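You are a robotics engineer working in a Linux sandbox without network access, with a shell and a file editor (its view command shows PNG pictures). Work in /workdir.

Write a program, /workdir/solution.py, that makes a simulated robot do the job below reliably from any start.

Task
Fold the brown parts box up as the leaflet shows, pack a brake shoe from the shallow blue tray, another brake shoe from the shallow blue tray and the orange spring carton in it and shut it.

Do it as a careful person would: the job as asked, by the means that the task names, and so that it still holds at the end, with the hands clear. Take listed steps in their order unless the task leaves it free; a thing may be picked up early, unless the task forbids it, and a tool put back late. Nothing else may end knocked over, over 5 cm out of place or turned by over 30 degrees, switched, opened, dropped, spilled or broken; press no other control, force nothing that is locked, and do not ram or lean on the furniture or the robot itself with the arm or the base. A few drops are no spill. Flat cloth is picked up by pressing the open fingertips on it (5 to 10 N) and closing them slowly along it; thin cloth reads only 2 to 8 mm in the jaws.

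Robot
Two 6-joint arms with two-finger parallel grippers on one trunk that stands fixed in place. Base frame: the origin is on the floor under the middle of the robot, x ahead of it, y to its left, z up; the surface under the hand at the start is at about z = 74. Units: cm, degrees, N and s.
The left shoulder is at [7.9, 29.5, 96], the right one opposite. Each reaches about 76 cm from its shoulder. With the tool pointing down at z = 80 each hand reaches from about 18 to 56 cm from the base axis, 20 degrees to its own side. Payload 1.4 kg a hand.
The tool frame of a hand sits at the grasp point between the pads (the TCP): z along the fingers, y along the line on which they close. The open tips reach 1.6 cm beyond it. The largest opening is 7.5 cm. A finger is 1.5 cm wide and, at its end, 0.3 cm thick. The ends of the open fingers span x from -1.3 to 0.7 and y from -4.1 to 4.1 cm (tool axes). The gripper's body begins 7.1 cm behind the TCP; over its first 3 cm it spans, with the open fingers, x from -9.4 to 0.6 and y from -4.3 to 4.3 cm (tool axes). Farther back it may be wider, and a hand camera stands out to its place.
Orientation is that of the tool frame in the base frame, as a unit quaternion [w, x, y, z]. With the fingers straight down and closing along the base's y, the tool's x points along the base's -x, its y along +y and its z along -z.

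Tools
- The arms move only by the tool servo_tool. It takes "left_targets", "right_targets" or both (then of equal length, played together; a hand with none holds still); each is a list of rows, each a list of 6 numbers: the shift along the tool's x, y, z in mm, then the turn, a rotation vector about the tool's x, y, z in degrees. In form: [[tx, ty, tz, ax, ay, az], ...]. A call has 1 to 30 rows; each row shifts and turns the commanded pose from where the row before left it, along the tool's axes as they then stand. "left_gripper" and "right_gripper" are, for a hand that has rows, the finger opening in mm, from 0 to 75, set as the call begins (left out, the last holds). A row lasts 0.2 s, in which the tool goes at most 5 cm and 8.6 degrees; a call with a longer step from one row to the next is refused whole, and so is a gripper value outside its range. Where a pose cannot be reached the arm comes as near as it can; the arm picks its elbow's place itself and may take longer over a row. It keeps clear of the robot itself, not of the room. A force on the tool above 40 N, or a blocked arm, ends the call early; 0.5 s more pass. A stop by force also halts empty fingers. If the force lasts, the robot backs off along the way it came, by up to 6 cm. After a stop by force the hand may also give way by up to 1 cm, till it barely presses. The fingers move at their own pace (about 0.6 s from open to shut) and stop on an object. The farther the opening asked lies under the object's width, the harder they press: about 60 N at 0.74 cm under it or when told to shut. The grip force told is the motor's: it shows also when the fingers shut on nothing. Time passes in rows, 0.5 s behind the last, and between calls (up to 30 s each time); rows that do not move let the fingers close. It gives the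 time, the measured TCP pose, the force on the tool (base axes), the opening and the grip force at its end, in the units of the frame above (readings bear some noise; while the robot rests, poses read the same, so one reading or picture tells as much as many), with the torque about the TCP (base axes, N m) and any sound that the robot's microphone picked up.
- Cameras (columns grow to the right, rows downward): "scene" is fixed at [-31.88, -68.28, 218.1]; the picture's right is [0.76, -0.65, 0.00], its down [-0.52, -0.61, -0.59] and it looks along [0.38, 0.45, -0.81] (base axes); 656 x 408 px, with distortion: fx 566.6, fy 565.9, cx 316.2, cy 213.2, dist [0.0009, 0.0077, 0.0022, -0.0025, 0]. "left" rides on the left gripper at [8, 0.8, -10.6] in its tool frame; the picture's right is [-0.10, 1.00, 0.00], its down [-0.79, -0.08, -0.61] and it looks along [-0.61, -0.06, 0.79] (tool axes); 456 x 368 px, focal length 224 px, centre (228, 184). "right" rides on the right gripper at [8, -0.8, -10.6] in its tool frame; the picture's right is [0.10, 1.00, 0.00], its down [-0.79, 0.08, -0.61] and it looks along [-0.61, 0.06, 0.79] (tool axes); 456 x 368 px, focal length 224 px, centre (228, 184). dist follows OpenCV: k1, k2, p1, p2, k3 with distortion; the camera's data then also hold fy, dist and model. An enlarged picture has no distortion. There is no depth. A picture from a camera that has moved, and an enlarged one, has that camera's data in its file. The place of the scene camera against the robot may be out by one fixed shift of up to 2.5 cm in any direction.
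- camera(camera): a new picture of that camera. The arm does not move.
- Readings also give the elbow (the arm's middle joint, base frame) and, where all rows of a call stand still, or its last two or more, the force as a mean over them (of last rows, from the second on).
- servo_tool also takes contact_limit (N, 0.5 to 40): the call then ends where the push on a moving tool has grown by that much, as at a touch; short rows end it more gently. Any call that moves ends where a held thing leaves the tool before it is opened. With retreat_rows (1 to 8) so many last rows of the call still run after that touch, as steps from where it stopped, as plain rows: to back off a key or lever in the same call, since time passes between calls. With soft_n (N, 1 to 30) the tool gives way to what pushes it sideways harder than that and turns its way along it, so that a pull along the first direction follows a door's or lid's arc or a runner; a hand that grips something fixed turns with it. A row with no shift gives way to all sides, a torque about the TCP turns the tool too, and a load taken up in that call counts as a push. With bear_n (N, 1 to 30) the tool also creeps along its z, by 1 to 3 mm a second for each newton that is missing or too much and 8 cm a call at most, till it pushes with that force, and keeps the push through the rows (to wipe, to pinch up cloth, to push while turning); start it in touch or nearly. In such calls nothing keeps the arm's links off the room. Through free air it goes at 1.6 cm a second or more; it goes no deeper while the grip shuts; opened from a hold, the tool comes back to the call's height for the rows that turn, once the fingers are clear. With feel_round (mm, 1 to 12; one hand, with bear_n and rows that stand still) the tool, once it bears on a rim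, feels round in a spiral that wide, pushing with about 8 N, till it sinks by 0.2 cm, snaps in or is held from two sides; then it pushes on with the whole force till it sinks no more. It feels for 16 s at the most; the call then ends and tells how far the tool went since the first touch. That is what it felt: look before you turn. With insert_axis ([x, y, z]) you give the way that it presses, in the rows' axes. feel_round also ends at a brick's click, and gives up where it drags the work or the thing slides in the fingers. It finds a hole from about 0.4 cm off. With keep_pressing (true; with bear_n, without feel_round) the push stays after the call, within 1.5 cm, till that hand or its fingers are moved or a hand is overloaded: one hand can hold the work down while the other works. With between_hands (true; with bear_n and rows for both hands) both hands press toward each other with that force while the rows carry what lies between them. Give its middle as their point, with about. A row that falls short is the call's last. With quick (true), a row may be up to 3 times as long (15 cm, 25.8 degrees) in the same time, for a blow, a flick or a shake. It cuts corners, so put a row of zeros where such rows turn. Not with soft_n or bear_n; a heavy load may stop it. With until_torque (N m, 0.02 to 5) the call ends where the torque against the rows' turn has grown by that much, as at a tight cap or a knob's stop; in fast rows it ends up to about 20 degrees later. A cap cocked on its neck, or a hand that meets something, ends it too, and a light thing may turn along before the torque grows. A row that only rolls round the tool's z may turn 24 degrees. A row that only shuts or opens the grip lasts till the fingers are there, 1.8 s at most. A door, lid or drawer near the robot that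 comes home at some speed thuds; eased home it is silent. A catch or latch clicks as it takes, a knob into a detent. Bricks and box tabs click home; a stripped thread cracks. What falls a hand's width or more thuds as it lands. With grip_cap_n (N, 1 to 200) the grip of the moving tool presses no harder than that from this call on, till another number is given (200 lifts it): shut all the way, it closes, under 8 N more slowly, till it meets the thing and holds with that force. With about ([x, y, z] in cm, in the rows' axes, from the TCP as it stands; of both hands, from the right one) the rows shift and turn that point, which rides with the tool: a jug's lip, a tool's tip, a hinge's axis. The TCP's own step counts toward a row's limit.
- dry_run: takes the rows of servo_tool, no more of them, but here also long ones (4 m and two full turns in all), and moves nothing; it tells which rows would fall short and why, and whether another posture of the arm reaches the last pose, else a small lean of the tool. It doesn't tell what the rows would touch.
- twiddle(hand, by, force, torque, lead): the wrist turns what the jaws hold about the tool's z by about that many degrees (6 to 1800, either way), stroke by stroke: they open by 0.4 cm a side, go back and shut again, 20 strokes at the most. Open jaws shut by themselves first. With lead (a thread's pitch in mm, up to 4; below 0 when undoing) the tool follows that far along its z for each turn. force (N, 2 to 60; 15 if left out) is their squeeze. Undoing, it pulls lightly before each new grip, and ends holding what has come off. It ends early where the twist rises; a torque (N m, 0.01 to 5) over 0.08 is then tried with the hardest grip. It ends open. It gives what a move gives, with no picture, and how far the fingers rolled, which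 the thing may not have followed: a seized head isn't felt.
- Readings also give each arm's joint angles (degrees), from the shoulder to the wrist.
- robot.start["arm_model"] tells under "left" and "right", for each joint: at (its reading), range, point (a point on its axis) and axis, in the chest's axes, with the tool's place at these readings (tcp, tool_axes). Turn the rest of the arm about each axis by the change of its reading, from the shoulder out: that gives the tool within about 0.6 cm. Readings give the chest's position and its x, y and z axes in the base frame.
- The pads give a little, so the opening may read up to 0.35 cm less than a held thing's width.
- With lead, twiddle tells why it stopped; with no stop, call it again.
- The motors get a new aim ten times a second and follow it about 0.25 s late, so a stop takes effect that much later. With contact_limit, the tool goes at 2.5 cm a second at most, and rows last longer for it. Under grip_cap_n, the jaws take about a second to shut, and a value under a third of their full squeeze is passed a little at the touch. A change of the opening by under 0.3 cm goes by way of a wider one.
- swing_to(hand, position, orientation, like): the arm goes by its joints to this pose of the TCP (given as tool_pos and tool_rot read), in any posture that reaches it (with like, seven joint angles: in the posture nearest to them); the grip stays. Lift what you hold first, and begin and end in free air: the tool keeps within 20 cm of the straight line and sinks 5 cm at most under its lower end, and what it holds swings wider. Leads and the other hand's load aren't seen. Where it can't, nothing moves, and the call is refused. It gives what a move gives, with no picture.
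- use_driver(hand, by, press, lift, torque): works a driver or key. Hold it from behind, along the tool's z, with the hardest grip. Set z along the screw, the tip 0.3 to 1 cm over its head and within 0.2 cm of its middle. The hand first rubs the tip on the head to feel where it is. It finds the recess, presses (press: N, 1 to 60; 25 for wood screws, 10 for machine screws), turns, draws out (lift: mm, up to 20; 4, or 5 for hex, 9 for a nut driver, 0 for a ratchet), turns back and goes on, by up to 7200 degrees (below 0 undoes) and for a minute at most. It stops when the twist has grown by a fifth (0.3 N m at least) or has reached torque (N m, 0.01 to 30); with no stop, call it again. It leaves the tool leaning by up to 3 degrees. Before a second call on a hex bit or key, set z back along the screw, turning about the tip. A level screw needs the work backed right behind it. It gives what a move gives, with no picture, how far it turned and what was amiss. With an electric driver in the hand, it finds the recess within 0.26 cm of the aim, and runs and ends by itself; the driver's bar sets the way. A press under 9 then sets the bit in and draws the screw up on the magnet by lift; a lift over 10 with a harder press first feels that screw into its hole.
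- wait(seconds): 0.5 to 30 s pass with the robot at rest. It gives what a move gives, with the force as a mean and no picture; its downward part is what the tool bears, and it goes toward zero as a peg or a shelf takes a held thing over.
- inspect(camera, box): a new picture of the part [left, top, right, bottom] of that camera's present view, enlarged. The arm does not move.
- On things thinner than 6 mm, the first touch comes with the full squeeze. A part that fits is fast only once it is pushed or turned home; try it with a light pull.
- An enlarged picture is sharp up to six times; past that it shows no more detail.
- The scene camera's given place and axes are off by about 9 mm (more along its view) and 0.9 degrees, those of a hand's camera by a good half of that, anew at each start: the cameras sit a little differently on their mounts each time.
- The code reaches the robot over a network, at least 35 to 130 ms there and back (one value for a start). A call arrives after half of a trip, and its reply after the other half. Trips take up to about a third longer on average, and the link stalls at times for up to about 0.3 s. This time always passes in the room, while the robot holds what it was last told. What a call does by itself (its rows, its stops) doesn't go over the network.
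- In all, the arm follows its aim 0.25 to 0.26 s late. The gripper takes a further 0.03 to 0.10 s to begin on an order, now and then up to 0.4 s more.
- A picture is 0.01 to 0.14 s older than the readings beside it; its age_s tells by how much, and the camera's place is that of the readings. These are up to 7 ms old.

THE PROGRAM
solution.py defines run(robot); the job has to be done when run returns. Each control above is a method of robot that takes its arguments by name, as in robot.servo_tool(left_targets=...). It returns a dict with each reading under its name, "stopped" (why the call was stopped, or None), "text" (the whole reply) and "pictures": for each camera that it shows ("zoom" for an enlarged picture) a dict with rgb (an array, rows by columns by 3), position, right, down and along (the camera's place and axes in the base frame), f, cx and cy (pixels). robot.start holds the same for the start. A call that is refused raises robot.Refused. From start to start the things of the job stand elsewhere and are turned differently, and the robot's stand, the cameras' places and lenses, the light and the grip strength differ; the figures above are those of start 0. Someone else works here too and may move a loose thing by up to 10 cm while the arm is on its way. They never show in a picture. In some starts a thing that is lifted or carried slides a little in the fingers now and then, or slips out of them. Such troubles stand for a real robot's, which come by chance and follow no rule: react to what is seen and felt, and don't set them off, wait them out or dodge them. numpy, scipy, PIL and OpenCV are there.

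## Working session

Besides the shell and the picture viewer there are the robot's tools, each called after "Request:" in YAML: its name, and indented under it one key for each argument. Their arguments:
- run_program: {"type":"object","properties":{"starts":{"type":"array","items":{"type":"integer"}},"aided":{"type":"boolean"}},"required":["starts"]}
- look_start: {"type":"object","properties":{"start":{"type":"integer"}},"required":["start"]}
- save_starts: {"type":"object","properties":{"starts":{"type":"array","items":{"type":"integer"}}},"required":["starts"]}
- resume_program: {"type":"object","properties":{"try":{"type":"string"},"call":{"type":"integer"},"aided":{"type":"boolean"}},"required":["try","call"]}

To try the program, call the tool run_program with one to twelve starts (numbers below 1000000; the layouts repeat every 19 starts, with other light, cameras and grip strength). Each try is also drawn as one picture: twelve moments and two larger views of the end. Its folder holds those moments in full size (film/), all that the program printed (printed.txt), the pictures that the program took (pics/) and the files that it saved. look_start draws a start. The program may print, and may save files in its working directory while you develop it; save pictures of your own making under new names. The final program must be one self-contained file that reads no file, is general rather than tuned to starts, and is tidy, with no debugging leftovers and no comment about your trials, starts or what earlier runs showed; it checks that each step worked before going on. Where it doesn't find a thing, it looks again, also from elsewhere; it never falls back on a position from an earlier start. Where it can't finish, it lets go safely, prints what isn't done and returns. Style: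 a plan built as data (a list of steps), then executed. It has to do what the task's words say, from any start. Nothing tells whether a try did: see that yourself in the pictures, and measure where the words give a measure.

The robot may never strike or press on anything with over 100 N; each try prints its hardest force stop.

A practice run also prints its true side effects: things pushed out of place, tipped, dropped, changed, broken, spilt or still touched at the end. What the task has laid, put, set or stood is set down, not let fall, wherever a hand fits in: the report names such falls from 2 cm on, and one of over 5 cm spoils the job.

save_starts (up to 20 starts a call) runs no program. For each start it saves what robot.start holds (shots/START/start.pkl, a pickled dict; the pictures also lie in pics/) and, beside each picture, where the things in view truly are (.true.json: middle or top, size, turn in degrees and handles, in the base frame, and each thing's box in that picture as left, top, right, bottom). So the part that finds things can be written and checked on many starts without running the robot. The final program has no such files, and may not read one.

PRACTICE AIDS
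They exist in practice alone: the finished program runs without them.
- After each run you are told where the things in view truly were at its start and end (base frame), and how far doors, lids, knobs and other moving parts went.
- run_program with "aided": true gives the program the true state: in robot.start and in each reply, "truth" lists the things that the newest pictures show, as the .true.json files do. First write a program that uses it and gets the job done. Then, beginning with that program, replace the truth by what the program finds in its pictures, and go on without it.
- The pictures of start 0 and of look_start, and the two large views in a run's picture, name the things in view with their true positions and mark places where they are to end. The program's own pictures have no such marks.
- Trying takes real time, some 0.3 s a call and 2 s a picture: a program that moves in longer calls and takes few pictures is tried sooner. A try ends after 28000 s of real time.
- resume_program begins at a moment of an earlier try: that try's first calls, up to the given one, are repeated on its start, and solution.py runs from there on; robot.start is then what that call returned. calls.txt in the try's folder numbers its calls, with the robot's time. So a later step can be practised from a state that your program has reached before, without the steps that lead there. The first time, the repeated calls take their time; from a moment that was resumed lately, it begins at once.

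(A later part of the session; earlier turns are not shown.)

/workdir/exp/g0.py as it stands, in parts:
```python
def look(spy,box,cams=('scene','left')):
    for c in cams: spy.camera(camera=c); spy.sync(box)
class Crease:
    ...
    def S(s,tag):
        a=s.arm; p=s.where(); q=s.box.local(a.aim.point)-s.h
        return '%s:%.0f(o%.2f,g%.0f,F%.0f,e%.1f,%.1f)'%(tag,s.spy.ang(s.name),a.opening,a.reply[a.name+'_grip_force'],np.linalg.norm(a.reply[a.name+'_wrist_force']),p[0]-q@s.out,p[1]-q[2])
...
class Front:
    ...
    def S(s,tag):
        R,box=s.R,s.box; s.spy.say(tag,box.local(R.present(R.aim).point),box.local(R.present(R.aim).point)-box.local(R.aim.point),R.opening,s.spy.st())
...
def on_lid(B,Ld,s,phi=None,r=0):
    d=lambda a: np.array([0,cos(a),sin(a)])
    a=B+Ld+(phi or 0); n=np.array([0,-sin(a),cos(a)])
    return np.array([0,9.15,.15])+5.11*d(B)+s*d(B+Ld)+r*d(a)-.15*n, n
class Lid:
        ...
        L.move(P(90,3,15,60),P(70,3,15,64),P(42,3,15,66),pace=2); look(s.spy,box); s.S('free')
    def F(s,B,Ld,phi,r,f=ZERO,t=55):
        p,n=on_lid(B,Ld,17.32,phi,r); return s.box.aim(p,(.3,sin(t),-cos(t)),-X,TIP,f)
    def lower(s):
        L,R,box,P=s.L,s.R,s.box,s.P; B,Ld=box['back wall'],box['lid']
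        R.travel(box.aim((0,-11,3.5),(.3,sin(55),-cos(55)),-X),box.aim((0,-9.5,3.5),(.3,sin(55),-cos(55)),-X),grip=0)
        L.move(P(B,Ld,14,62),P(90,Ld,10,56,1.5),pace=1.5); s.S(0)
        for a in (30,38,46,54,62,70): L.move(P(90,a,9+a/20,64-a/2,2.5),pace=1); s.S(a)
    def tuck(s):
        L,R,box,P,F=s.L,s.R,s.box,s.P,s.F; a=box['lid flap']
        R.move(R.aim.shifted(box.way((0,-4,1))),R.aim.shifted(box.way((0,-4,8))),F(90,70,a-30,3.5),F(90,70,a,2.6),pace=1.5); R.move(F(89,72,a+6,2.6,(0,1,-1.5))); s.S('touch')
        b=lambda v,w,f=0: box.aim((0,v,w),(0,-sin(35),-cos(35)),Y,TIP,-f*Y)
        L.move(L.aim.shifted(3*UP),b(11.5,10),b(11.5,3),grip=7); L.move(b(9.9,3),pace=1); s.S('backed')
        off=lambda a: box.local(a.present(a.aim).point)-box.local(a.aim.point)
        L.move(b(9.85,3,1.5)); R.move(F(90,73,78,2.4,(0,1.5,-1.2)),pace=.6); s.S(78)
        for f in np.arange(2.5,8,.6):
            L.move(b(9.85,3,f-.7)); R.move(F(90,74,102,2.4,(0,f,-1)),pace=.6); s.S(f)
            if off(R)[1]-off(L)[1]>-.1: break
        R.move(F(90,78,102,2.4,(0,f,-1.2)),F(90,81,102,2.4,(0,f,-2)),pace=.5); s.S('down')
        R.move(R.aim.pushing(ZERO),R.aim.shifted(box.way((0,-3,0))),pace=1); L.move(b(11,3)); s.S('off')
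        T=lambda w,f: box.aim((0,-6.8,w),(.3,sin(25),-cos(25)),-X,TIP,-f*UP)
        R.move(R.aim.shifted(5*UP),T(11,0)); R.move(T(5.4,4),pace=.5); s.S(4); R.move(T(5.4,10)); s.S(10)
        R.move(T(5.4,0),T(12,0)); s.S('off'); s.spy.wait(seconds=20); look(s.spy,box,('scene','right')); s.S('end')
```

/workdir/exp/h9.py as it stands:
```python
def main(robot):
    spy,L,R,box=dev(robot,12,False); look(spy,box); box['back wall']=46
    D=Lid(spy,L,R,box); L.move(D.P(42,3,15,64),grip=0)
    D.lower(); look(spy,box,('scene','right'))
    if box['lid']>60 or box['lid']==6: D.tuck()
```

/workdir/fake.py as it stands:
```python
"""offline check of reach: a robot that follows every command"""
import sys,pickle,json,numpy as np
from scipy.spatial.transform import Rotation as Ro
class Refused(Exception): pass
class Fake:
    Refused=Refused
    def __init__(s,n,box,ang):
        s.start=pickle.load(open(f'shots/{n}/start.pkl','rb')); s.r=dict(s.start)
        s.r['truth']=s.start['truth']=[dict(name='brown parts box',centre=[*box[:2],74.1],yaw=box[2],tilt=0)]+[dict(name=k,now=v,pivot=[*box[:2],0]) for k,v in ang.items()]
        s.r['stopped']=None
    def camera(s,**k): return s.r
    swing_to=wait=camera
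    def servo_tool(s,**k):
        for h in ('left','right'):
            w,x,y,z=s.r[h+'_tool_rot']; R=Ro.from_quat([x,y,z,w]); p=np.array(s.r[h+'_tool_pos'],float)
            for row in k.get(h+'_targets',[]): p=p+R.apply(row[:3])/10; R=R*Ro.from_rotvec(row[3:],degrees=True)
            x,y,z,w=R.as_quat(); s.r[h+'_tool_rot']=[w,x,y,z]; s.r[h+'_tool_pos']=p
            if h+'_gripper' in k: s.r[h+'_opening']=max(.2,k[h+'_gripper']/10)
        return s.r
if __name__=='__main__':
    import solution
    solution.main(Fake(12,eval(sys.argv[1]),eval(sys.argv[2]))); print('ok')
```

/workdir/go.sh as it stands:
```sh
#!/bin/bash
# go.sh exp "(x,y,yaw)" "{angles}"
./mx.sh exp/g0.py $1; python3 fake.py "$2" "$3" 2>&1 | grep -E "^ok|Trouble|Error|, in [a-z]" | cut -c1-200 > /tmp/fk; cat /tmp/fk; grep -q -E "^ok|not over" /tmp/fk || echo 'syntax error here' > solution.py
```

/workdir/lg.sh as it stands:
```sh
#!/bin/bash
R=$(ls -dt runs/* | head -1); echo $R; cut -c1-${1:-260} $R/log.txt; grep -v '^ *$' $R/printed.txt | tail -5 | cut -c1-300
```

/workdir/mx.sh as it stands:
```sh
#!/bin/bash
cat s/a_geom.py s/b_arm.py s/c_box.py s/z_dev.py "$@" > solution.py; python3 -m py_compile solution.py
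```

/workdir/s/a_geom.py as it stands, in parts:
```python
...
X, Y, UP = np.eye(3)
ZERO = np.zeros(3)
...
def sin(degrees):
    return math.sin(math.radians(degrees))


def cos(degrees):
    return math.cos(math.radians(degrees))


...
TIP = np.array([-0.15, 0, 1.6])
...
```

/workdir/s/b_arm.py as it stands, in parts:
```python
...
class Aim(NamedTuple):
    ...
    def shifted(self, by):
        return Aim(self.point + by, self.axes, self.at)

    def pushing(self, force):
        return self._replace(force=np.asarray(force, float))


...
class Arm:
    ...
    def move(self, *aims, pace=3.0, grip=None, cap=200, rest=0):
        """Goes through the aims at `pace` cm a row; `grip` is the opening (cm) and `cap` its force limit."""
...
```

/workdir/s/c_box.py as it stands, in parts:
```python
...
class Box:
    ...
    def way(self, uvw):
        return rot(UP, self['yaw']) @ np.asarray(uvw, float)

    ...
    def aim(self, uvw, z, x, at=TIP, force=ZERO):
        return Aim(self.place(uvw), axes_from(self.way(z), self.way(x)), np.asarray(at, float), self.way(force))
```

```bash
cd /workdir && python3 - <<'E'
s=open('exp/g0.py').read()
s=s.replace("for a in (30,38,46,54,62,70)","for a in (30,46,58,66)").replace("F(90,70,a-30,3.5),F(90,70,a,2.6),pace=1.5); R.move(F(89,72,a+6,2.6,(0,1,-1.5)))","F(90,67,a-30,3.5),F(90,67,a,2.4),pace=1.5); R.move(F(90,68,a+4,2.4,(0,.6,-1)))").replace("box.way((0,-4,8))","box.way((0,-4,9))")
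s=s.replace("F(90,73,78,2.4,(0,1.5,-1.2))","F(90,69,78,2.4,(0,1.5,-.7))").replace("F(90,74,102,2.4,(0,f,-1))","F(90,70,102,2.4,(0,f,-.3-.22*f))").replace("F(90,78,102,2.4,(0,f,-1.2)),F(90,81,102,2.4,(0,f,-2))","F(90,75,102,2.4,(0,f,-1.2)),F(90,80,102,2.4,(0,f,-1.5))")
s=s.replace("R.move(R.aim.pushing(ZERO),R.aim.shifted(box.way((0,-3,0))),pace=1); L.move(b(11,3))","L.move(b(9.85,3,f/2)); R.move(R.aim.pushing(ZERO),pace=1); L.move(b(11,3)); R.move(R.aim.shifted(box.way((0,-3,.5))),pace=1)")
open('exp/g0.py','w').write(s)
E
./go.sh exp/h9.py "(33.7,14.2,-3)" "{'lid':6,'lid flap':51,'back wall':49}"
```

```text
ok
```

Request:
resume_program:
  try: "077_start12"
  call: 441
  aided: true

```text
start 12: the program ran to its end; ended at 885 s after 44 calls; force stops 0; side effects: kit box lid is still touched; picture: runs/080_start12/film.png
truly, at the start (base frame, cm): brown parts box middle [33.1, 17.9, 74.1], turned -4.0 degrees; brake shoe middle [37.2, -21.4, 75.4], turned 109.0 degrees; brown parts box inside top [33.1, 18.1, 74.3], turned -4.0 degrees; brake shoe middle [46.3, -18.7, 75.4], turned 102.0 degrees; orange spring carton middle [55.4, -16.1, 75.4], turned 102.0 degrees; green t-shirt middle [35.5, -53.3, 79.3], its own corners (two of the hem, then the upper outer ends) [[42.1, -52.4, 74.6], [40.9, -49.8, 74.5], [44.2, -53.5, 74.5], [37.7, -42.7, 79.8]], the middle of its top edge [32.3, -49.6, 84.7], 11% lying open; brown parts box front wall middle [32.4, 6.2, 74.1], turned to -0.0 degrees (shut 90.0, open 0.0); large white tub middle [48.5, -54.0, 78.2], turned -90.0 degrees; brown parts box wall top middle [32.2, 3.3, 74.1], turned to -0.0 degrees (shut 90.0, open 0.0); brown parts box inner wall middle [32.0, 0.5, 74.1], turned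 to -0.0 degrees (shut 90.0, open 0.0); brown parts box left side middle [20.9, 18.7, 74.1], turned to 0.0 degrees (shut 90.0, open 0.0); brown parts box right front ear middle [44.5, 5.4, 74.1], turned to -0.0 degrees (shut 90.0, open 0.0); brown parts box right side middle [45.3, 17.1, 74.1], turned to 0.0 degrees (shut 90.0, open 0.0); brown parts box back wall middle [33.9, 29.6, 74.1], turned to -0.0 degrees (shut 90.0, open 0.0); red t-shirt middle [59.3, -53.4, 79.3], its own corners (two of the hem, then the upper outer ends) [[58.4, -46.9, 74.6], [55.8, -48.1, 74.5], [59.5, -44.8, 74.5], [48.7, -51.3, 79.8]], the middle of its top edge [55.6, -56.7, 84.7], 11% lying open; brown parts box left back ear middle [21.7, 30.4, 74.1], turned to 0.0 degrees (shut 90.0, open 0.0)
truly, at the end (base frame, cm): brown parts box middle [34.4, 13.9, 74.1], turned -2.0 degrees; brake shoe middle [37.2, -21.4, 75.4], turned 109.0 degrees; brown parts box inside top [34.4, 14.0, 74.3], turned -2.0 degrees; brake shoe middle [46.3, -18.7, 75.4], turned 102.0 degrees; orange spring carton middle [55.4, -16.1, 75.4], turned 102.0 degrees; brown parts box back wall middle [34.8, 24.3, 76.4], turned to 59.8 degrees (shut 90.0, open 0.0); brown parts box left back ear middle [27.9, 23.1, 76.8], turned to 87.1 degrees (shut 90.0, open 0.0); brown parts box right back ear middle [41.6, 22.5, 76.8], turned to 88.6 degrees (shut 90.0, open 0.0); brown parts box wall top middle [34.1, 5.0, 79.3], turned to 82.6 degrees (shut 90.0, open 0.0); brown parts box lid middle [34.7, 23.0, 86.8], turned to 47.5 degrees (shut 90.0, open 0.0); brown parts box inner wall middle [34.1, 5.4, 76.8], turned to 96.5 degrees (shut 90.0, open 0.0); brown parts box front wall middle [34.0, 4.7, 76.7], turned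 to 89.5 degrees (shut 90.0, open 0.0); brown parts box lid flap middle [34.6, 18.4, 95.4], turned to 65.2 degrees (shut 90.0, open 0.0); brown parts box right lid wing middle [43.8, 20.7, 86.6], turned to 90.4 degrees (shut 90.0, open 0.0); brown parts box left lid wing middle [25.5, 21.4, 86.6], turned to 89.8 degrees (shut 90.0, open 0.0); brown parts box left side middle [24.7, 14.2, 76.7], turned to 88.8 degrees (shut 90.0, open 0.0)
truly, parts that move: brown parts box front wall turns from 90 (shut) to 0 (open) degrees: -0 at the start, -0 to 89.5 on the way, 89.5 at the end; brown parts box wall top turns from 90 (shut) to 0 (open) degrees: -0 at the start, -0 to 82.8 on the way, 82.6 at the end; brown parts box inner wall turns from 90 (shut) to 0 (open) degrees: -0 at the start, -0 to 96.5 on the way, 96.5 at the end; brown parts box left side turns from 90 (shut) to 0 (open) degrees: 0 at the start, 0 to 88.8 on the way, 88.8 at the end; brown parts box right front ear turns from 90 (shut) to 0 (open) degrees: -0 at the start, -0 to -0 on the way, -0 at the end; brown parts box right side turns from 90 (shut) to 0 (open) degrees: 0 at the start, 0 to 88.8 on the way, 88.8 at the end; brown parts box back wall turns from 90 (shut) to 0 (open) degrees: -0 at the start, -0 to 90.5 on the way, 59.8 at the end; brown parts box left back ear turns from 90 (shut) to 0 (open) degrees: 0 at the start, 0 to 90.1 on the way, 87.1 at the end
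```

```bash
cd /workdir && ./lg.sh 220 | sed -E 's/ (lbe|rbe|lfe|rfe|FW|IW|LS|RS|rw|lw)\??=[0-9-]+//g' | tail -n +6
```

```text
[12] 66 [-1.56  9.85] [-0.43  0.47 -0.55] 5.0 [-9.58  3.57] [ 0.07 -0.08  0.07] 2.0 [34.3, 15.4, 74.1] -3.0 t0 flap=51 LID=67 BW=90
[16] touch [-1.55  9.85] [-0.44  0.46 -0.55] 5.0 [-8.98 10.6 ] [0.17 0.03 0.02] 1.0 [34.4, 15.7, 74.1] -3.0 t0 flap=52 LID=69 BW=90
[18] backed [10.05  2.88] [-0.16  0.15 -0.12] 2.0 [-8.98 10.6 ] [0.17 0.03 0.02] 1.0 [34.4, 15.7, 74.1] -3.0 t0 flap=54 LID=69 BW=90
[20] 78 [9.85 2.88] [-0.29  0.   -0.12] 3.0 [-8.71  9.52] [ 0.19 -0.26 -0.02] 6.0 [34.4, 15.5, 74.2] -2.0 t0 flap=74 LID=70 BW=90
[22] 2.5 [9.85 2.89] [-0.28  0.   -0.11] 3.0 [-8.18  8.47] [ 0.23 -0.57 -0.35] 9.0 [34.4, 15.6, 74.1] -2.0 t0 flap=92 LID=72 BW=90
[24] 3.1 [9.93 2.87] [-0.27  0.08 -0.13] 4.0 [-8.11  8.48] [ 0.23 -0.5  -0.35] 6.0 [34.4, 15.6, 74.1] -2.0 t0 flap=93 LID=72 BW=90
[26] 3.7 [9.93 2.88] [-0.28  0.08 -0.12] 4.0 [-7.85  8.58] [ 0.25 -0.24 -0.25] 6.0 [34.4, 15.6, 74.2] -2.0 t0 flap=99 LID=72 BW=90
[28] 4.3 [9.96 2.87] [-0.28  0.11 -0.13] 5.0 [-7.82  8.62] [ 0.23 -0.22 -0.21] 6.0 [34.4, 15.6, 74.2] -2.0 t0 flap=99 LID=72 BW=90
[30] 4.9 [9.95 2.88] [-0.27  0.1  -0.12] 6.0 [-7.64  8.78] [ 0.23 -0.03 -0.05] 5.0 [34.4, 15.6, 74.2] -2.0 t0 flap=104 LID=71 BW=90
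[32] 5.5 [9.84 2.9 ] [-0.28 -0.01 -0.1 ] 5.0 [-7.48  8.92] [0.23 0.13 0.09] 5.0 [34.4, 15.5, 74.2] -2.0 t0 flap=110 LID=70 BW=90
[33] down [9.84 2.9 ] [-0.28 -0.01 -0.1 ] 5.0 [-7.48  6.39] [0.23 0.49 0.52] 4.0 [34.4, 15.4, 74.2] -2.0 t0 flap=114 LID=74 BW=90
[37] off [11.04  2.96] [-0.04  0.04 -0.04] 2.0 [-11.     6.26] [-0.03 -0.02 -0.1 ] 1.0 [34.4, 14.1, 74.1] -2.0 t0 flap=65 LID=47 BW=61
[39] 4 [11.04  2.96] [-0.04  0.04 -0.04] 2.0 [-8.4   3.63] [-0.89 -1.6  -1.77] 2.0 [34.4, 14.0, 74.1] -2.0 t0 flap=65 LID=47 BW=61
[40] 10 [11.04  2.96] [-0.04  0.04 -0.04] 2.0 [-8.3   3.37] [-0.98 -1.5  -2.03] 7.0 [34.4, 14.0, 74.3] -2.0 t1 flap=65 LID=47 BW=60
[41] off [11.04  2.96] [-0.04  0.04 -0.04] 2.0 [-6.78 11.82] [ 0.01  0.02 -0.18] 2.0 [34.4, 13.9, 74.1] -2.0 t0 flap=65 LID=48 BW=60
[44] end [12.53  2.96] [-0.04  0.04 -0.04] 2.0 [-5.28 11.82] [ 0.01  0.02 -0.18] 2.0 [34.4, 13.9, 74.1] -2.0 t0 flap=65 LID=48 BW=60
```

```bash
cd /workdir && python3 - <<'E'
s=open('exp/g0.py').read()
s=s.replace("def F(s,B,Ld,phi,r,f=ZERO,t=55)","def F(s,B,Ld,phi,r,f=ZERO,t=45)").replace("return s.box.aim(p,(.3,sin(t),-cos(t)),-X,TIP,f)","return s.box.aim(p,(.3,sin(t),-cos(t)),-X,(.5,-1.7,1.6),f)")
s=s.replace("R.move(R.aim.shifted(box.way((0,-4,1))),R.aim.shifted(box.way((0,-4,9))),F(90,67,a-30,3.5),F(90,67,a,2.4),pace=1.5)","R.move(R.aim.shifted(box.way((0,-4,1))),R.aim.shifted(box.way((0,-4,11)))); R.move(F(90,67,a-30,3.2),F(90,67,a,2.4),pace=1.5,grip=3.4)").replace(",2.4,(0,",",2.2,(0,").replace("a,2.4)","a,2.2)")
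a=s.index("        R.move(F(90,75,102"); 
s=s[:a]+'''        R.move(F(90,76,102,2.6,(0,f,-2)),F(90,81,100,2.7,(0,f,-3)),pace=.5); s.S('down')
        L.move(b(9.85,3,f/2)); R.move(R.aim.pushing(-3*UP),pace=1); L.move(b(10.2,3)); s.S('eased')
        T=lambda Ld,y,f,t=24: box.aim(on_lid(90,Ld,14.9)[0],(.3,sin(t),-cos(t)),-X,(.5,y,1.6),-f*UP)
        R.move(T(81,1.7,3),pace=1); s.S('turned'); R.move(T(81,2.7,3),grip=5.4); s.S('open')
        R.move(T(90,2.7,4),pace=.4); s.S(4); R.move(T(90,2.7,10)); s.S(10)
        R.move(T(90,2.7,0),T(60,2.7,0)); s.S('off'); L.move(b(12,3),b(12,10)); s.spy.wait(seconds=20); look(s.spy,box,('scene','right')); s.S('end')
'''
s=s.replace("if off(R)[1]-off(L)[1]>-.1","if off(R)[1]-off(L)[1]>-.2")
open('exp/g0.py','w').write(s)
E
./go.sh exp/h9.py "(33.7,14.2,-3)" "{'lid':6,'lid flap':51,'back wall':49}"
```

```text
ok
```

Request:
resume_program:
  try: "077_start12"
  call: 441
  aided: true

```text
start 12: the program ran to its end; ended at 881 s after 42 calls; force stops 0; side effects: none; picture: runs/081_start12/film.png
truly, at the start (base frame, cm): brown parts box middle [33.1, 17.9, 74.1], turned -4.0 degrees; brake shoe middle [37.2, -21.4, 75.4], turned 109.0 degrees; brown parts box inside top [33.1, 18.1, 74.3], turned -4.0 degrees; brake shoe middle [46.3, -18.7, 75.4], turned 102.0 degrees; orange spring carton middle [55.4, -16.1, 75.4], turned 102.0 degrees; green t-shirt middle [35.5, -53.3, 79.3], its own corners (two of the hem, then the upper outer ends) [[42.1, -52.4, 74.6], [40.9, -49.8, 74.5], [44.2, -53.5, 74.5], [37.7, -42.7, 79.8]], the middle of its top edge [32.3, -49.6, 84.7], 11% lying open; brown parts box front wall middle [32.4, 6.2, 74.1], turned to -0.0 degrees (shut 90.0, open 0.0); large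 white tub middle [48.5, -54.0, 78.2], turned -90.0 degrees; brown parts box wall top middle [32.2, 3.3, 74.1], turned to -0.0 degrees (shut 90.0, open 0.0); brown parts box inner wall middle [32.0, 0.5, 74.1], turned to -0.0 degrees (shut 90.0, open 0.0); brown parts box left side middle [20.9, 18.7, 74.1], turned to 0.0 degrees (shut 90.0, open 0.0); brown parts box right front ear middle [44.5, 5.4, 74.1], turned to -0.0 degrees (shut 90.0, open 0.0); brown parts box right side middle [45.3, 17.1, 74.1], turned to 0.0 degrees (shut 90.0, open 0.0); brown parts box back wall middle [33.9, 29.6, 74.1], turned to -0.0 degrees (shut 90.0, open 0.0); red t-shirt middle [59.3, -53.4, 79.3], its own corners (two of the hem, then the upper outer ends) [[58.4, -46.9, 74.6], [55.8, -48.1, 74.5], [59.5, -44.8, 74.5], [48.7, -51.3, 79.8]], the middle of its top edge [55.6, -56.7, 84.7], 11% lying open; brown parts box left back ear middle [21.7, 30.4, 74.1], turned to 0.0 degrees (shut 90.0, open 0.0)
truly, at the end (base frame, cm): brake shoe middle [37.2, -21.4, 75.4], turned 109.0 degrees; brake shoe middle [46.3, -18.7, 75.4], turned 102.0 degrees; orange spring carton middle [55.4, -16.1, 75.4], turned 102.0 degrees; brown parts box wall top middle [33.3, 5.6, 79.3], turned to 82.3 degrees (shut 90.0, open 0.0); brown parts box back wall middle [34.6, 23.7, 76.7], turned to 87.7 degrees (shut 90.0, open 0.0); brown parts box lid middle [34.0, 15.2, 78.9], turned to 94.5 degrees (shut 90.0, open 0.0); brown parts box inner wall middle [33.4, 6.0, 76.8], turned to 96.8 degrees (shut 90.0, open 0.0); brown parts box lid flap middle [33.4, 6.5, 76.5], turned to 85.2 degrees (shut 90.0, open 0.0); brown parts box front wall middle [33.3, 5.3, 76.7], turned to 89.5 degrees (shut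 90.0, open 0.0); brown parts box right side middle [43.6, 13.8, 76.7], turned to 89.6 degrees (shut 90.0, open 0.0); brown parts box left side middle [24.3, 15.1, 76.7], turned to 89.6 degrees (shut 90.0, open 0.0); shallow blue tray middle [46.3, -18.7, 74.5], turned 106.0 degrees; box leaflet middle [69.3, 20.6, 87.3], turned -82.0 degrees
truly, parts that move: brown parts box front wall turns from 90 (shut) to 0 (open) degrees: -0 at the start, -0 to 89.5 on the way, 89.5 at the end; brown parts box wall top turns from 90 (shut) to 0 (open) degrees: -0 at the start, -0 to 82.8 on the way, 82.3 at the end; brown parts box inner wall turns from 90 (shut) to 0 (open) degrees: -0 at the start, -0 to 96.8 on the way, 96.8 at the end; brown parts box left side turns from 90 (shut) to 0 (open) degrees: 0 at the start, 0 to 89.6 on the way, 89.6 at the end; brown parts box right front ear turns from 90 (shut) to 0 (open) degrees: -0 at the start, -0 to -0 on the way, -0 at the end; brown parts box right side turns from 90 (shut) to 0 (open) degrees: 0 at the start, 0 to 89.6 on the way, 89.6 at the end; brown parts box back wall turns from 90 (shut) to 0 (open) degrees: -0 at the start, -0 to 90.5 on the way, 87.7 at the end; brown parts box left back ear turns from 90 (shut) to 0 (open) degrees: 0 at the start, 0 to 90.1 on the way, 89.7 at the end
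```

```bash
cd /workdir && ./lg.sh 220 | sed -E 's/ (lbe|rbe|lfe|rfe|FW|IW|LS|RS|rw|lw)\??=[0-9-]+//g' | tail -n +7
```

```text
[17] touch [-1.55  9.93] [-0.38  0.46 -0.47] 3.0 [-8.89 10.59] [ 0.02 -0.05 -0.09] 2.0 [34.4, 15.6, 74.1] -4.0 t0 flap=53 LID=69 BW=90
[19] backed [9.99 2.86] [-0.17  0.09 -0.14] 5.0 [-8.89 10.59] [ 0.02 -0.05 -0.09] 2.0 [34.4, 15.6, 74.1] -4.0 t0 flap=54 LID=68 BW=90
[21] 78 [9.82 2.88] [-0.21 -0.03 -0.12] 2.0 [-8.66  9.5 ] [ 0.15 -0.32 -0.21] 3.0 [34.4, 15.5, 74.2] -3.0 t0 flap=71 LID=70 BW=90
[23] 2.5 [9.81 2.87] [-0.25 -0.04 -0.13] 3.0 [-8.1   8.75] [ 0.13 -0.52 -0.28] 6.0 [34.4, 15.5, 74.2] -3.0 t0 flap=88 LID=71 BW=90
[25] 3.1 [9.84 2.86] [-0.26 -0.01 -0.14] 4.0 [-7.94  8.73] [ 0.11 -0.36 -0.29] 4.0 [34.4, 15.5, 74.1] -3.0 t0 flap=91 LID=71 BW=90
[27] 3.7 [9.85 2.87] [-0.27 -0.   -0.13] 3.0 [-7.87  8.75] [ 0.12 -0.29 -0.27] 6.0 [34.4, 15.5, 74.2] -3.0 t0 flap=93 LID=71 BW=90
[29] 4.3 [9.84 2.86] [-0.29 -0.01 -0.14] 5.0 [-7.72  8.9 ] [ 0.12 -0.14 -0.13] 4.0 [34.4, 15.5, 74.2] -3.0 t0 flap=96 LID=70 BW=90
[30] down [9.84 2.86] [-0.29 -0.01 -0.14] 5.0 [-7.98  5.59] [0.1  0.08 0.33] 8.0 [34.4, 15.5, 74.2] -3.0 t0 flap=99 LID=81 BW=90
[33] eased [10.44  3.  ] [-0.18  0.24  0.  ] 0.0 [-8.11  5.6 ] [ 0.3  -0.05  0.34] 7.0 [34.4, 15.5, 74.1] -3.0 t0 flap=92 LID=85 BW=87
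[34] turned [10.44  3.  ] [-0.18  0.24  0.  ] 0.0 [-5.9   7.18] [-0.13 -0.36 -0.56] 5.0 [34.2, 14.9, 74.1] -4.0 t0 flap=91 LID=87 BW=87
[35] open [10.44  3.  ] [-0.18  0.24  0.  ] 0.0 [-6.24  6.63] [-0.46 -0.69 -1.11] 2.0 [33.9, 14.4, 74.1] -4.0 t0 flap=90 LID=89 BW=87
[36] 4 [10.44  3.  ] [-0.18  0.24  0.  ] 0.0 [-6.38  4.95] [-0.51 -0.63 -0.46] 5.0 [33.9, 14.4, 74.1] -4.0 t0 flap=85 LID=94 BW=88
[37] 10 [10.44  3.  ] [-0.18  0.24  0.  ] 0.0 [-6.31  5.  ] [-0.44 -0.56 -0.41] 13.0 [33.9, 14.4, 74.1] -4.0 t0 flap=85 LID=94 BW=88
[38] off [10.44  3.  ] [-0.18  0.24  0.  ] 0.0 [-3.79 12.73] [-0.05 -0.11 -0.11] 1.0 [33.9, 14.5, 74.1] -4.0 t0 flap=85 LID=94 BW=88
[42] end [13.08  9.9 ] [-0.02  0.15 -0.1 ] 1.0 [-2.86 12.73] [-0.05 -0.11 -0.11] 1.0 [33.9, 14.5, 74.1] -4.0 t0 flap=85 LID=94 BW=88
```

```bash
cd /workdir
cp exp/g0.py exp/g0_ctx6.py; cat exp/pnp.py; ls exp/fitm*; cat $(ls -t exp/fitm*.py | head -1); cat exp/tips.py; grep -n -A32 "^def run" runs/005_start7/solution.py | cut -c1-220
```

```text
exec(open('src/kin.py').read()); exec(open('src/blank.py').read())
import pickle,sys
S=40; O=np.array([30,35])
M=np.zeros((85*S,60*S),np.uint8)
for n,(a,b,c,pl) in PANELS.items(): cv2.fillPoly(M,[np.round((np.array(pl)+O)*S*16).astype(np.int32)],1,shift=4)
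for pl in (SLOT,mirrored(SLOT)): cv2.fillPoly(M,[np.round((np.array(pl)+O)*S*16).astype(np.int32)],0,shift=4)
SDF=((cv2.distanceTransform(1-M,cv2.DIST_L2,0)-cv2.distanceTransform(M,cv2.DIST_L2,0))+0.5)/S
SDF=cv2.GaussianBlur(SDF,(0,0),1.0)
def sdf(p): return ndimage.map_coordinates(SDF,[(p[:,1]+O[1])*S,(p[:,0]+O[0])*S],order=1,mode='nearest')
def contour(rgb,block):
    f=cv2.GaussianBlur(rgb.astype(np.float32),(0,0),0.8); s=f.sum(2)+10
    ch=(f[...,0]-f[...,2])/s; hue=(f[...,1]-f[...,2])/(f[...,0]-f[...,2]+1e-3)
    cand=(ch>0.1)&(hue>0.3)&(hue<0.9)&(ch<0.33)
    c=np.median(ch[cand]); 
    m=((ch>c-0.07)&(hue>0.3)&(hue<0.9)&(ch<c+0.1)).astype(np.uint8)
    n,lab,st,_=cv2.connectedComponentsWithStats(cv2.morphologyEx(m,cv2.MORPH_OPEN,np.ones((3,3))))
    m=(lab==1+np.argmax(st[1:,4])).astype(np.float32)
    e=(m>0)&(cv2.erode(m,np.ones((3,3)))==0)&~block
    e[:4]=e[-4:]=0;e[:,:4]=e[:,-4:]=0
    y,x=np.nonzero(e); g=cv2.GaussianBlur(m,(0,0),1.5); n=-np.c_[cv2.Sobel(g,-1,1,0)[y,x],cv2.Sobel(g,-1,0,1)[y,x]]; n/=np.linalg.norm(n,axis=1)[:,None]+1e-9
    t=np.arange(-3,3.01,0.25); P=np.c_[x,y][:,None]+n[:,None]*t[:,None]
    v=ndimage.map_coordinates(f[...,0],[P[...,1],P[...,0]],order=3); d=v[:,:-2]-v[:,2:]
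    k=d.argmax(1); ok=(k>0)&(k<d.shape[1]-1)
    return (np.c_[x,y]+n*t[k+1][:,None])[ok]
def boxframe(L):
    A=[];B=[]
    T={t['name'][16:]:t for l in L for t in l['truth'] if 'pivot' in t}
    piv={'back wall':(0,9.15),'front wall':(0,-9.15),'inner wall':(0,-14.93),'wall top':(0,-14.26),'lid':(0,14.26),'lid flap':(0,31.58),'left side':(-9.65,0),'right side':(9.65,0),'left back ear':(-12.27,8.83),'right back ear':(12.27,8.83),'left front ear':(-12.27,-8.83),'right front ear':(12.27,-8.83)}
    A=np.array([complex(*piv[k]) for k in piv if k in T]);B=np.array([complex(*T[k]['pivot'][:2]) for k in piv if k in T])
    r=((B-B.mean())*np.conj(A-A.mean())).sum(); r/=abs(r); o=B.mean()-r*A.mean()
    return np.array([o.real,o.imag,74.0]),rot(UP,np.degrees(np.angle(r)))
def fit(pic,pts,o,B):
    C=np.c_[pic['right'],pic['down'],pic['along']]; C=Rotation.from_matrix(C).as_matrix(); c=pic['position']
    rays=np.c_[(pts+0.5-[pic['cx'],pic['cy']])/pic['f'],np.ones(len(pts))]
    piv=c+C[:,2]*13
    def pose(x):
        r=from_rotvec(x[:3]); return piv+r@(c-piv)+x[3:],r@C
    def res(x):
        cc,CC=pose(x); cc=B.T@(cc-o); d=rays@(B.T@CC).T; t=(0.3-cc[2])/np.minimum(d[:,2],-0.05)
        return sdf(cc+d*t[:,None])/t*224
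    x=np.zeros(6)
    for sc in (10,3,1,0.4):
        s=optimize.least_squares(lambda x:np.r_[res(x),x[:3]*sc*10,x[3:]*sc],x,loss='cauchy',f_scale=sc,x_scale=[.01]*3+[.3]*3,diff_step=None); x=s.x
    r=res(x); cov=np.linalg.inv(s.jac.T@s.jac)
    return pose(x),x,np.median(abs(r)),(abs(r)<1).mean(),np.sqrt(np.diag(cov))
if __name__=='__main__':
  for run in sys.argv[1:]:
    L=pickle.load(open(run+'/log.pkl','rb')); o,B=boxframe(L); out=[]
    for h in ('left','right'):
        LL=[l for l in L if l['cam']==h and not l['tag']]
        sd=np.std([l['pic']['rgb'].astype(np.float32)[...,0]-l['pic']['rgb'][...,2] for l in LL],0)
        block=ndimage.binary_dilation(ndimage.binary_opening((sd<4)&(np.mean([l['pic']['rgb'][...,0] for l in LL],0)<110),iterations=1),iterations=7)
        for l in LL:
            pts=contour(l['pic']['rgb'],block)
            (c,C),x,med,inl,sd=fit(l['pic'],pts,o,B)
            q=np.delete(l['read'][h+'_joint angles'],2)
            if run==sys.argv[1]: print(h[0],np.round(q),len(pts),np.round(np.degrees(x[:3]),1),np.round(x[3:],2),'%.2f %.2f'%(med,inl),np.round(sd[3:].max(),2))
            out.append(dict(h=h,q=q,c=c,C=C,med=med,inl=inl,sd=sd,pic={k:v for k,v in l['pic'].items() if k!='rgb'},read=l['read'],cmd=l['cmd'][h]))
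    pickle.dump(out,open(run+'/pnp.pkl','wb'))
exp/fitm.py
exp/fitm2.py
__name__='x'
exec(open('exp/fitm.py').read())
Pm=np.diag([1,1,1,0,0,0.]); Om=np.eye(6)-Pm
run('sep',lambda d:np.c_[Pm@d['J'],Om@d['J'],d['M']],lambda d:np.c_[d['B'],fl(d)],True)
run('sep nobase',lambda d:np.c_[Pm@d['J'],Om@d['J'],d['M']],lambda d:np.c_[fl(d)])
r=run('shift',lambda d:np.c_[d['J'],d['M'],d['B'][:,:3]],lambda d:np.c_[d['B'],fl(d),d['J']*np.tanh(d['lag']/0.1)],True)
for k in range(6):
  print(k,np.array([np.linalg.solve(d['J'],x) for d,x in zip(D,r)]).std(0)[k])
print('tool frame', np.array([np.r_[d['R'].T@x[:3]*10,np.degrees(d['R'].T@x[3:])] for d,x in zip(D,r)]).std(0))
print('lag', np.array([d['lag'] for d in D]).std(0), np.array([d['lag'] for d in D]).mean(0))
print('tau', np.array([d['tau'] for d in D]).std(0), np.array([d['tau'] for d in D]).mean(0))
# stiffness
for run_ in ['runs/005_start8']:
  M=pickle.load(open(run_+'/moves.pkl','rb'))
  for m in M[:14]:
    h='left';s=1
    p=np.array(m['read'][h+'_tool_pos']); R=from_quat(m['read'][h+'_tool_rot']); q=ik(s,p,R)[0]; _,_,P,A,_=chain(s,q)
    tau=np.cross(A,p-P)@m['read'][h+'_wrist_force']/100+A@m['read'][h+'_moment']
    print(ik(s,*m['cmd'][h])[0]-q,tau)
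exec(open('src/kin.py').read())
import pickle
np.set_printoptions(linewidth=200,suppress=True,precision=3)
Mo=np.array([[-0.48,0.39,-0.16,0.22,0.02,-0.34],[0.03,-0.32,0.08,0.32,0.73,-1.05],[0.08,-0.21,-0.93,-0.04,0.16,-0.76],[0.26,-0.11,-0.21,0.21,-0.37,-0.38],[-0.27,-0.32,-0.12,-0.25,0.02,-1.48],[0.56,0.28,-0.93,0.64,-0.34,0.11],[-0.03,-0.67,-0.23,-0.14,-0.12,-1.22],[0.72,0.25,-0.53,-0.22,-0.22,1.14]])
PX=[[(66,106),(348,83),(204,94)],[(88,113),(371,138),(231,125)],[(94,114),(360,90),(224,102)],[(91,103),(364,127),(229,114)],[(80,114),(361,90),(219,102)],[(90,95),(348,118),(220,106)],[(98,119),(377,94),(236,107)],[(89,111),(353,133),(222,122)]]
k=0
for r in (7,8,12,1):
    L=pickle.load(open(f'runs/005_start{r}/log.pkl','rb'))
    for h in('left','right'):
        l=[l for l in L if l['cam']==h and l['tag']=='open'][0]; pic=l['pic']
        p=np.array(l['read'][h+'_tool_pos']); R=from_quat(l['read'][h+'_tool_rot'])
        c=R.T@(pic['position']-p); C=R.T@np.c_[pic['right'],pic['down'],pic['along']]
        if r==7: print(h,c,C.T.round(4).tolist(),pic['f'],pic['cx'],pic['cy'])
        c=c+Mo[k,:3]; C=from_rotvec(np.radians(Mo[k,3:]))@C
        d=np.c_[(np.array(PX[k])+.5-[pic['cx'],pic['cy']])/pic['f'],[1,1,1]]@C.T
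        print((c+d*((1.5-c[2])/d[:,2])[:,None])[:,:2].ravel(),l['read'][h+'_opening']); k+=1
import glob
for h in ('left','right'):
    A=[];B=[]
    for i in range(19):
        d=pickle.load(open(f'shots/{i}/start.pkl','rb')); pic=d['pictures'][h]; m=d['arm_model'][h]; R=from_quat(d[h+'_tool_rot'])
        A.append(np.r_[R.T@(pic['position']-d[h+'_tool_pos']),rotvec(R.T@np.c_[pic['right'],pic['down'],pic['along']]),pic['f'],pic['cx'],pic['cy'],'dist' in pic])
    print(h,np.mean(A,0).round(4).tolist(),np.std(A,0))
148:def run(robot):
149-    g=Rig(robot); g.frame()
150-    park={'left':([14,58,98],rot(UP,70)@DOWN),'right':([30,-38,98],DOWN)}
151-    g.go(**park)
152-    g.pic('scene')
153-    if abs(g.o[0]-30.8)<0.1:
154-        g.pic('scene',box=[100,130,400,310])
155-        for y in (140,190,240):
156-            g.pic('scene',box=[100,y,210,y+68])
157-    rng=np.random.default_rng(int(g.o[0]*10))
158-    for h,s in (('left',1),('right',-1)):
159-        n=0
160-        while n<22:
161-            p=g.W(rng.uniform(-8,8),rng.uniform(-14,25 if s>0 else 5),rng.uniform(7,24))
162-            if p[0]<27: continue
163-            az=math.degrees(math.atan2(p[1]-30*s,p[0]-6))
164-            R=rot(UP,az)@rot([0,1,0],-rng.uniform(-15,50))@rot([1,0,0],rng.uniform(-35,35))@rot(UP,rng.uniform(-110,110))@DOWN
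165-            q,m=ik(s,p,R)
166-            pts=[p+R@np.array(x) for x in ([-9.4,7,-7],[-9.4,-7,-7],[9,0,-11],[-4.4,0,-24],[0,7,-7],[0,-7,-7])]
167-            if m<8 or min(x[2] for x in pts)<79 or min(x[0] for x in pts)<19 or max((x-g.o)@g.B[:,0] for x in pts)>20: continue
168-            n+=1
169-            g.go(**{h:(p,R)},quiet=True)
170-            g.pic(h)
171-        g.go(**{h:([30,20*s,97],DOWN)})
172-        g.go(**{h:park[h]})
173-        g.pic(h,box=[130,110,330,270],tag='open')
174-        g.go(**{h:[park[h]]*3},**{h[0]+'g':0})
175-        g.pic(h,box=[130,110,330,270],tag='shut')
176-    g.save()
```

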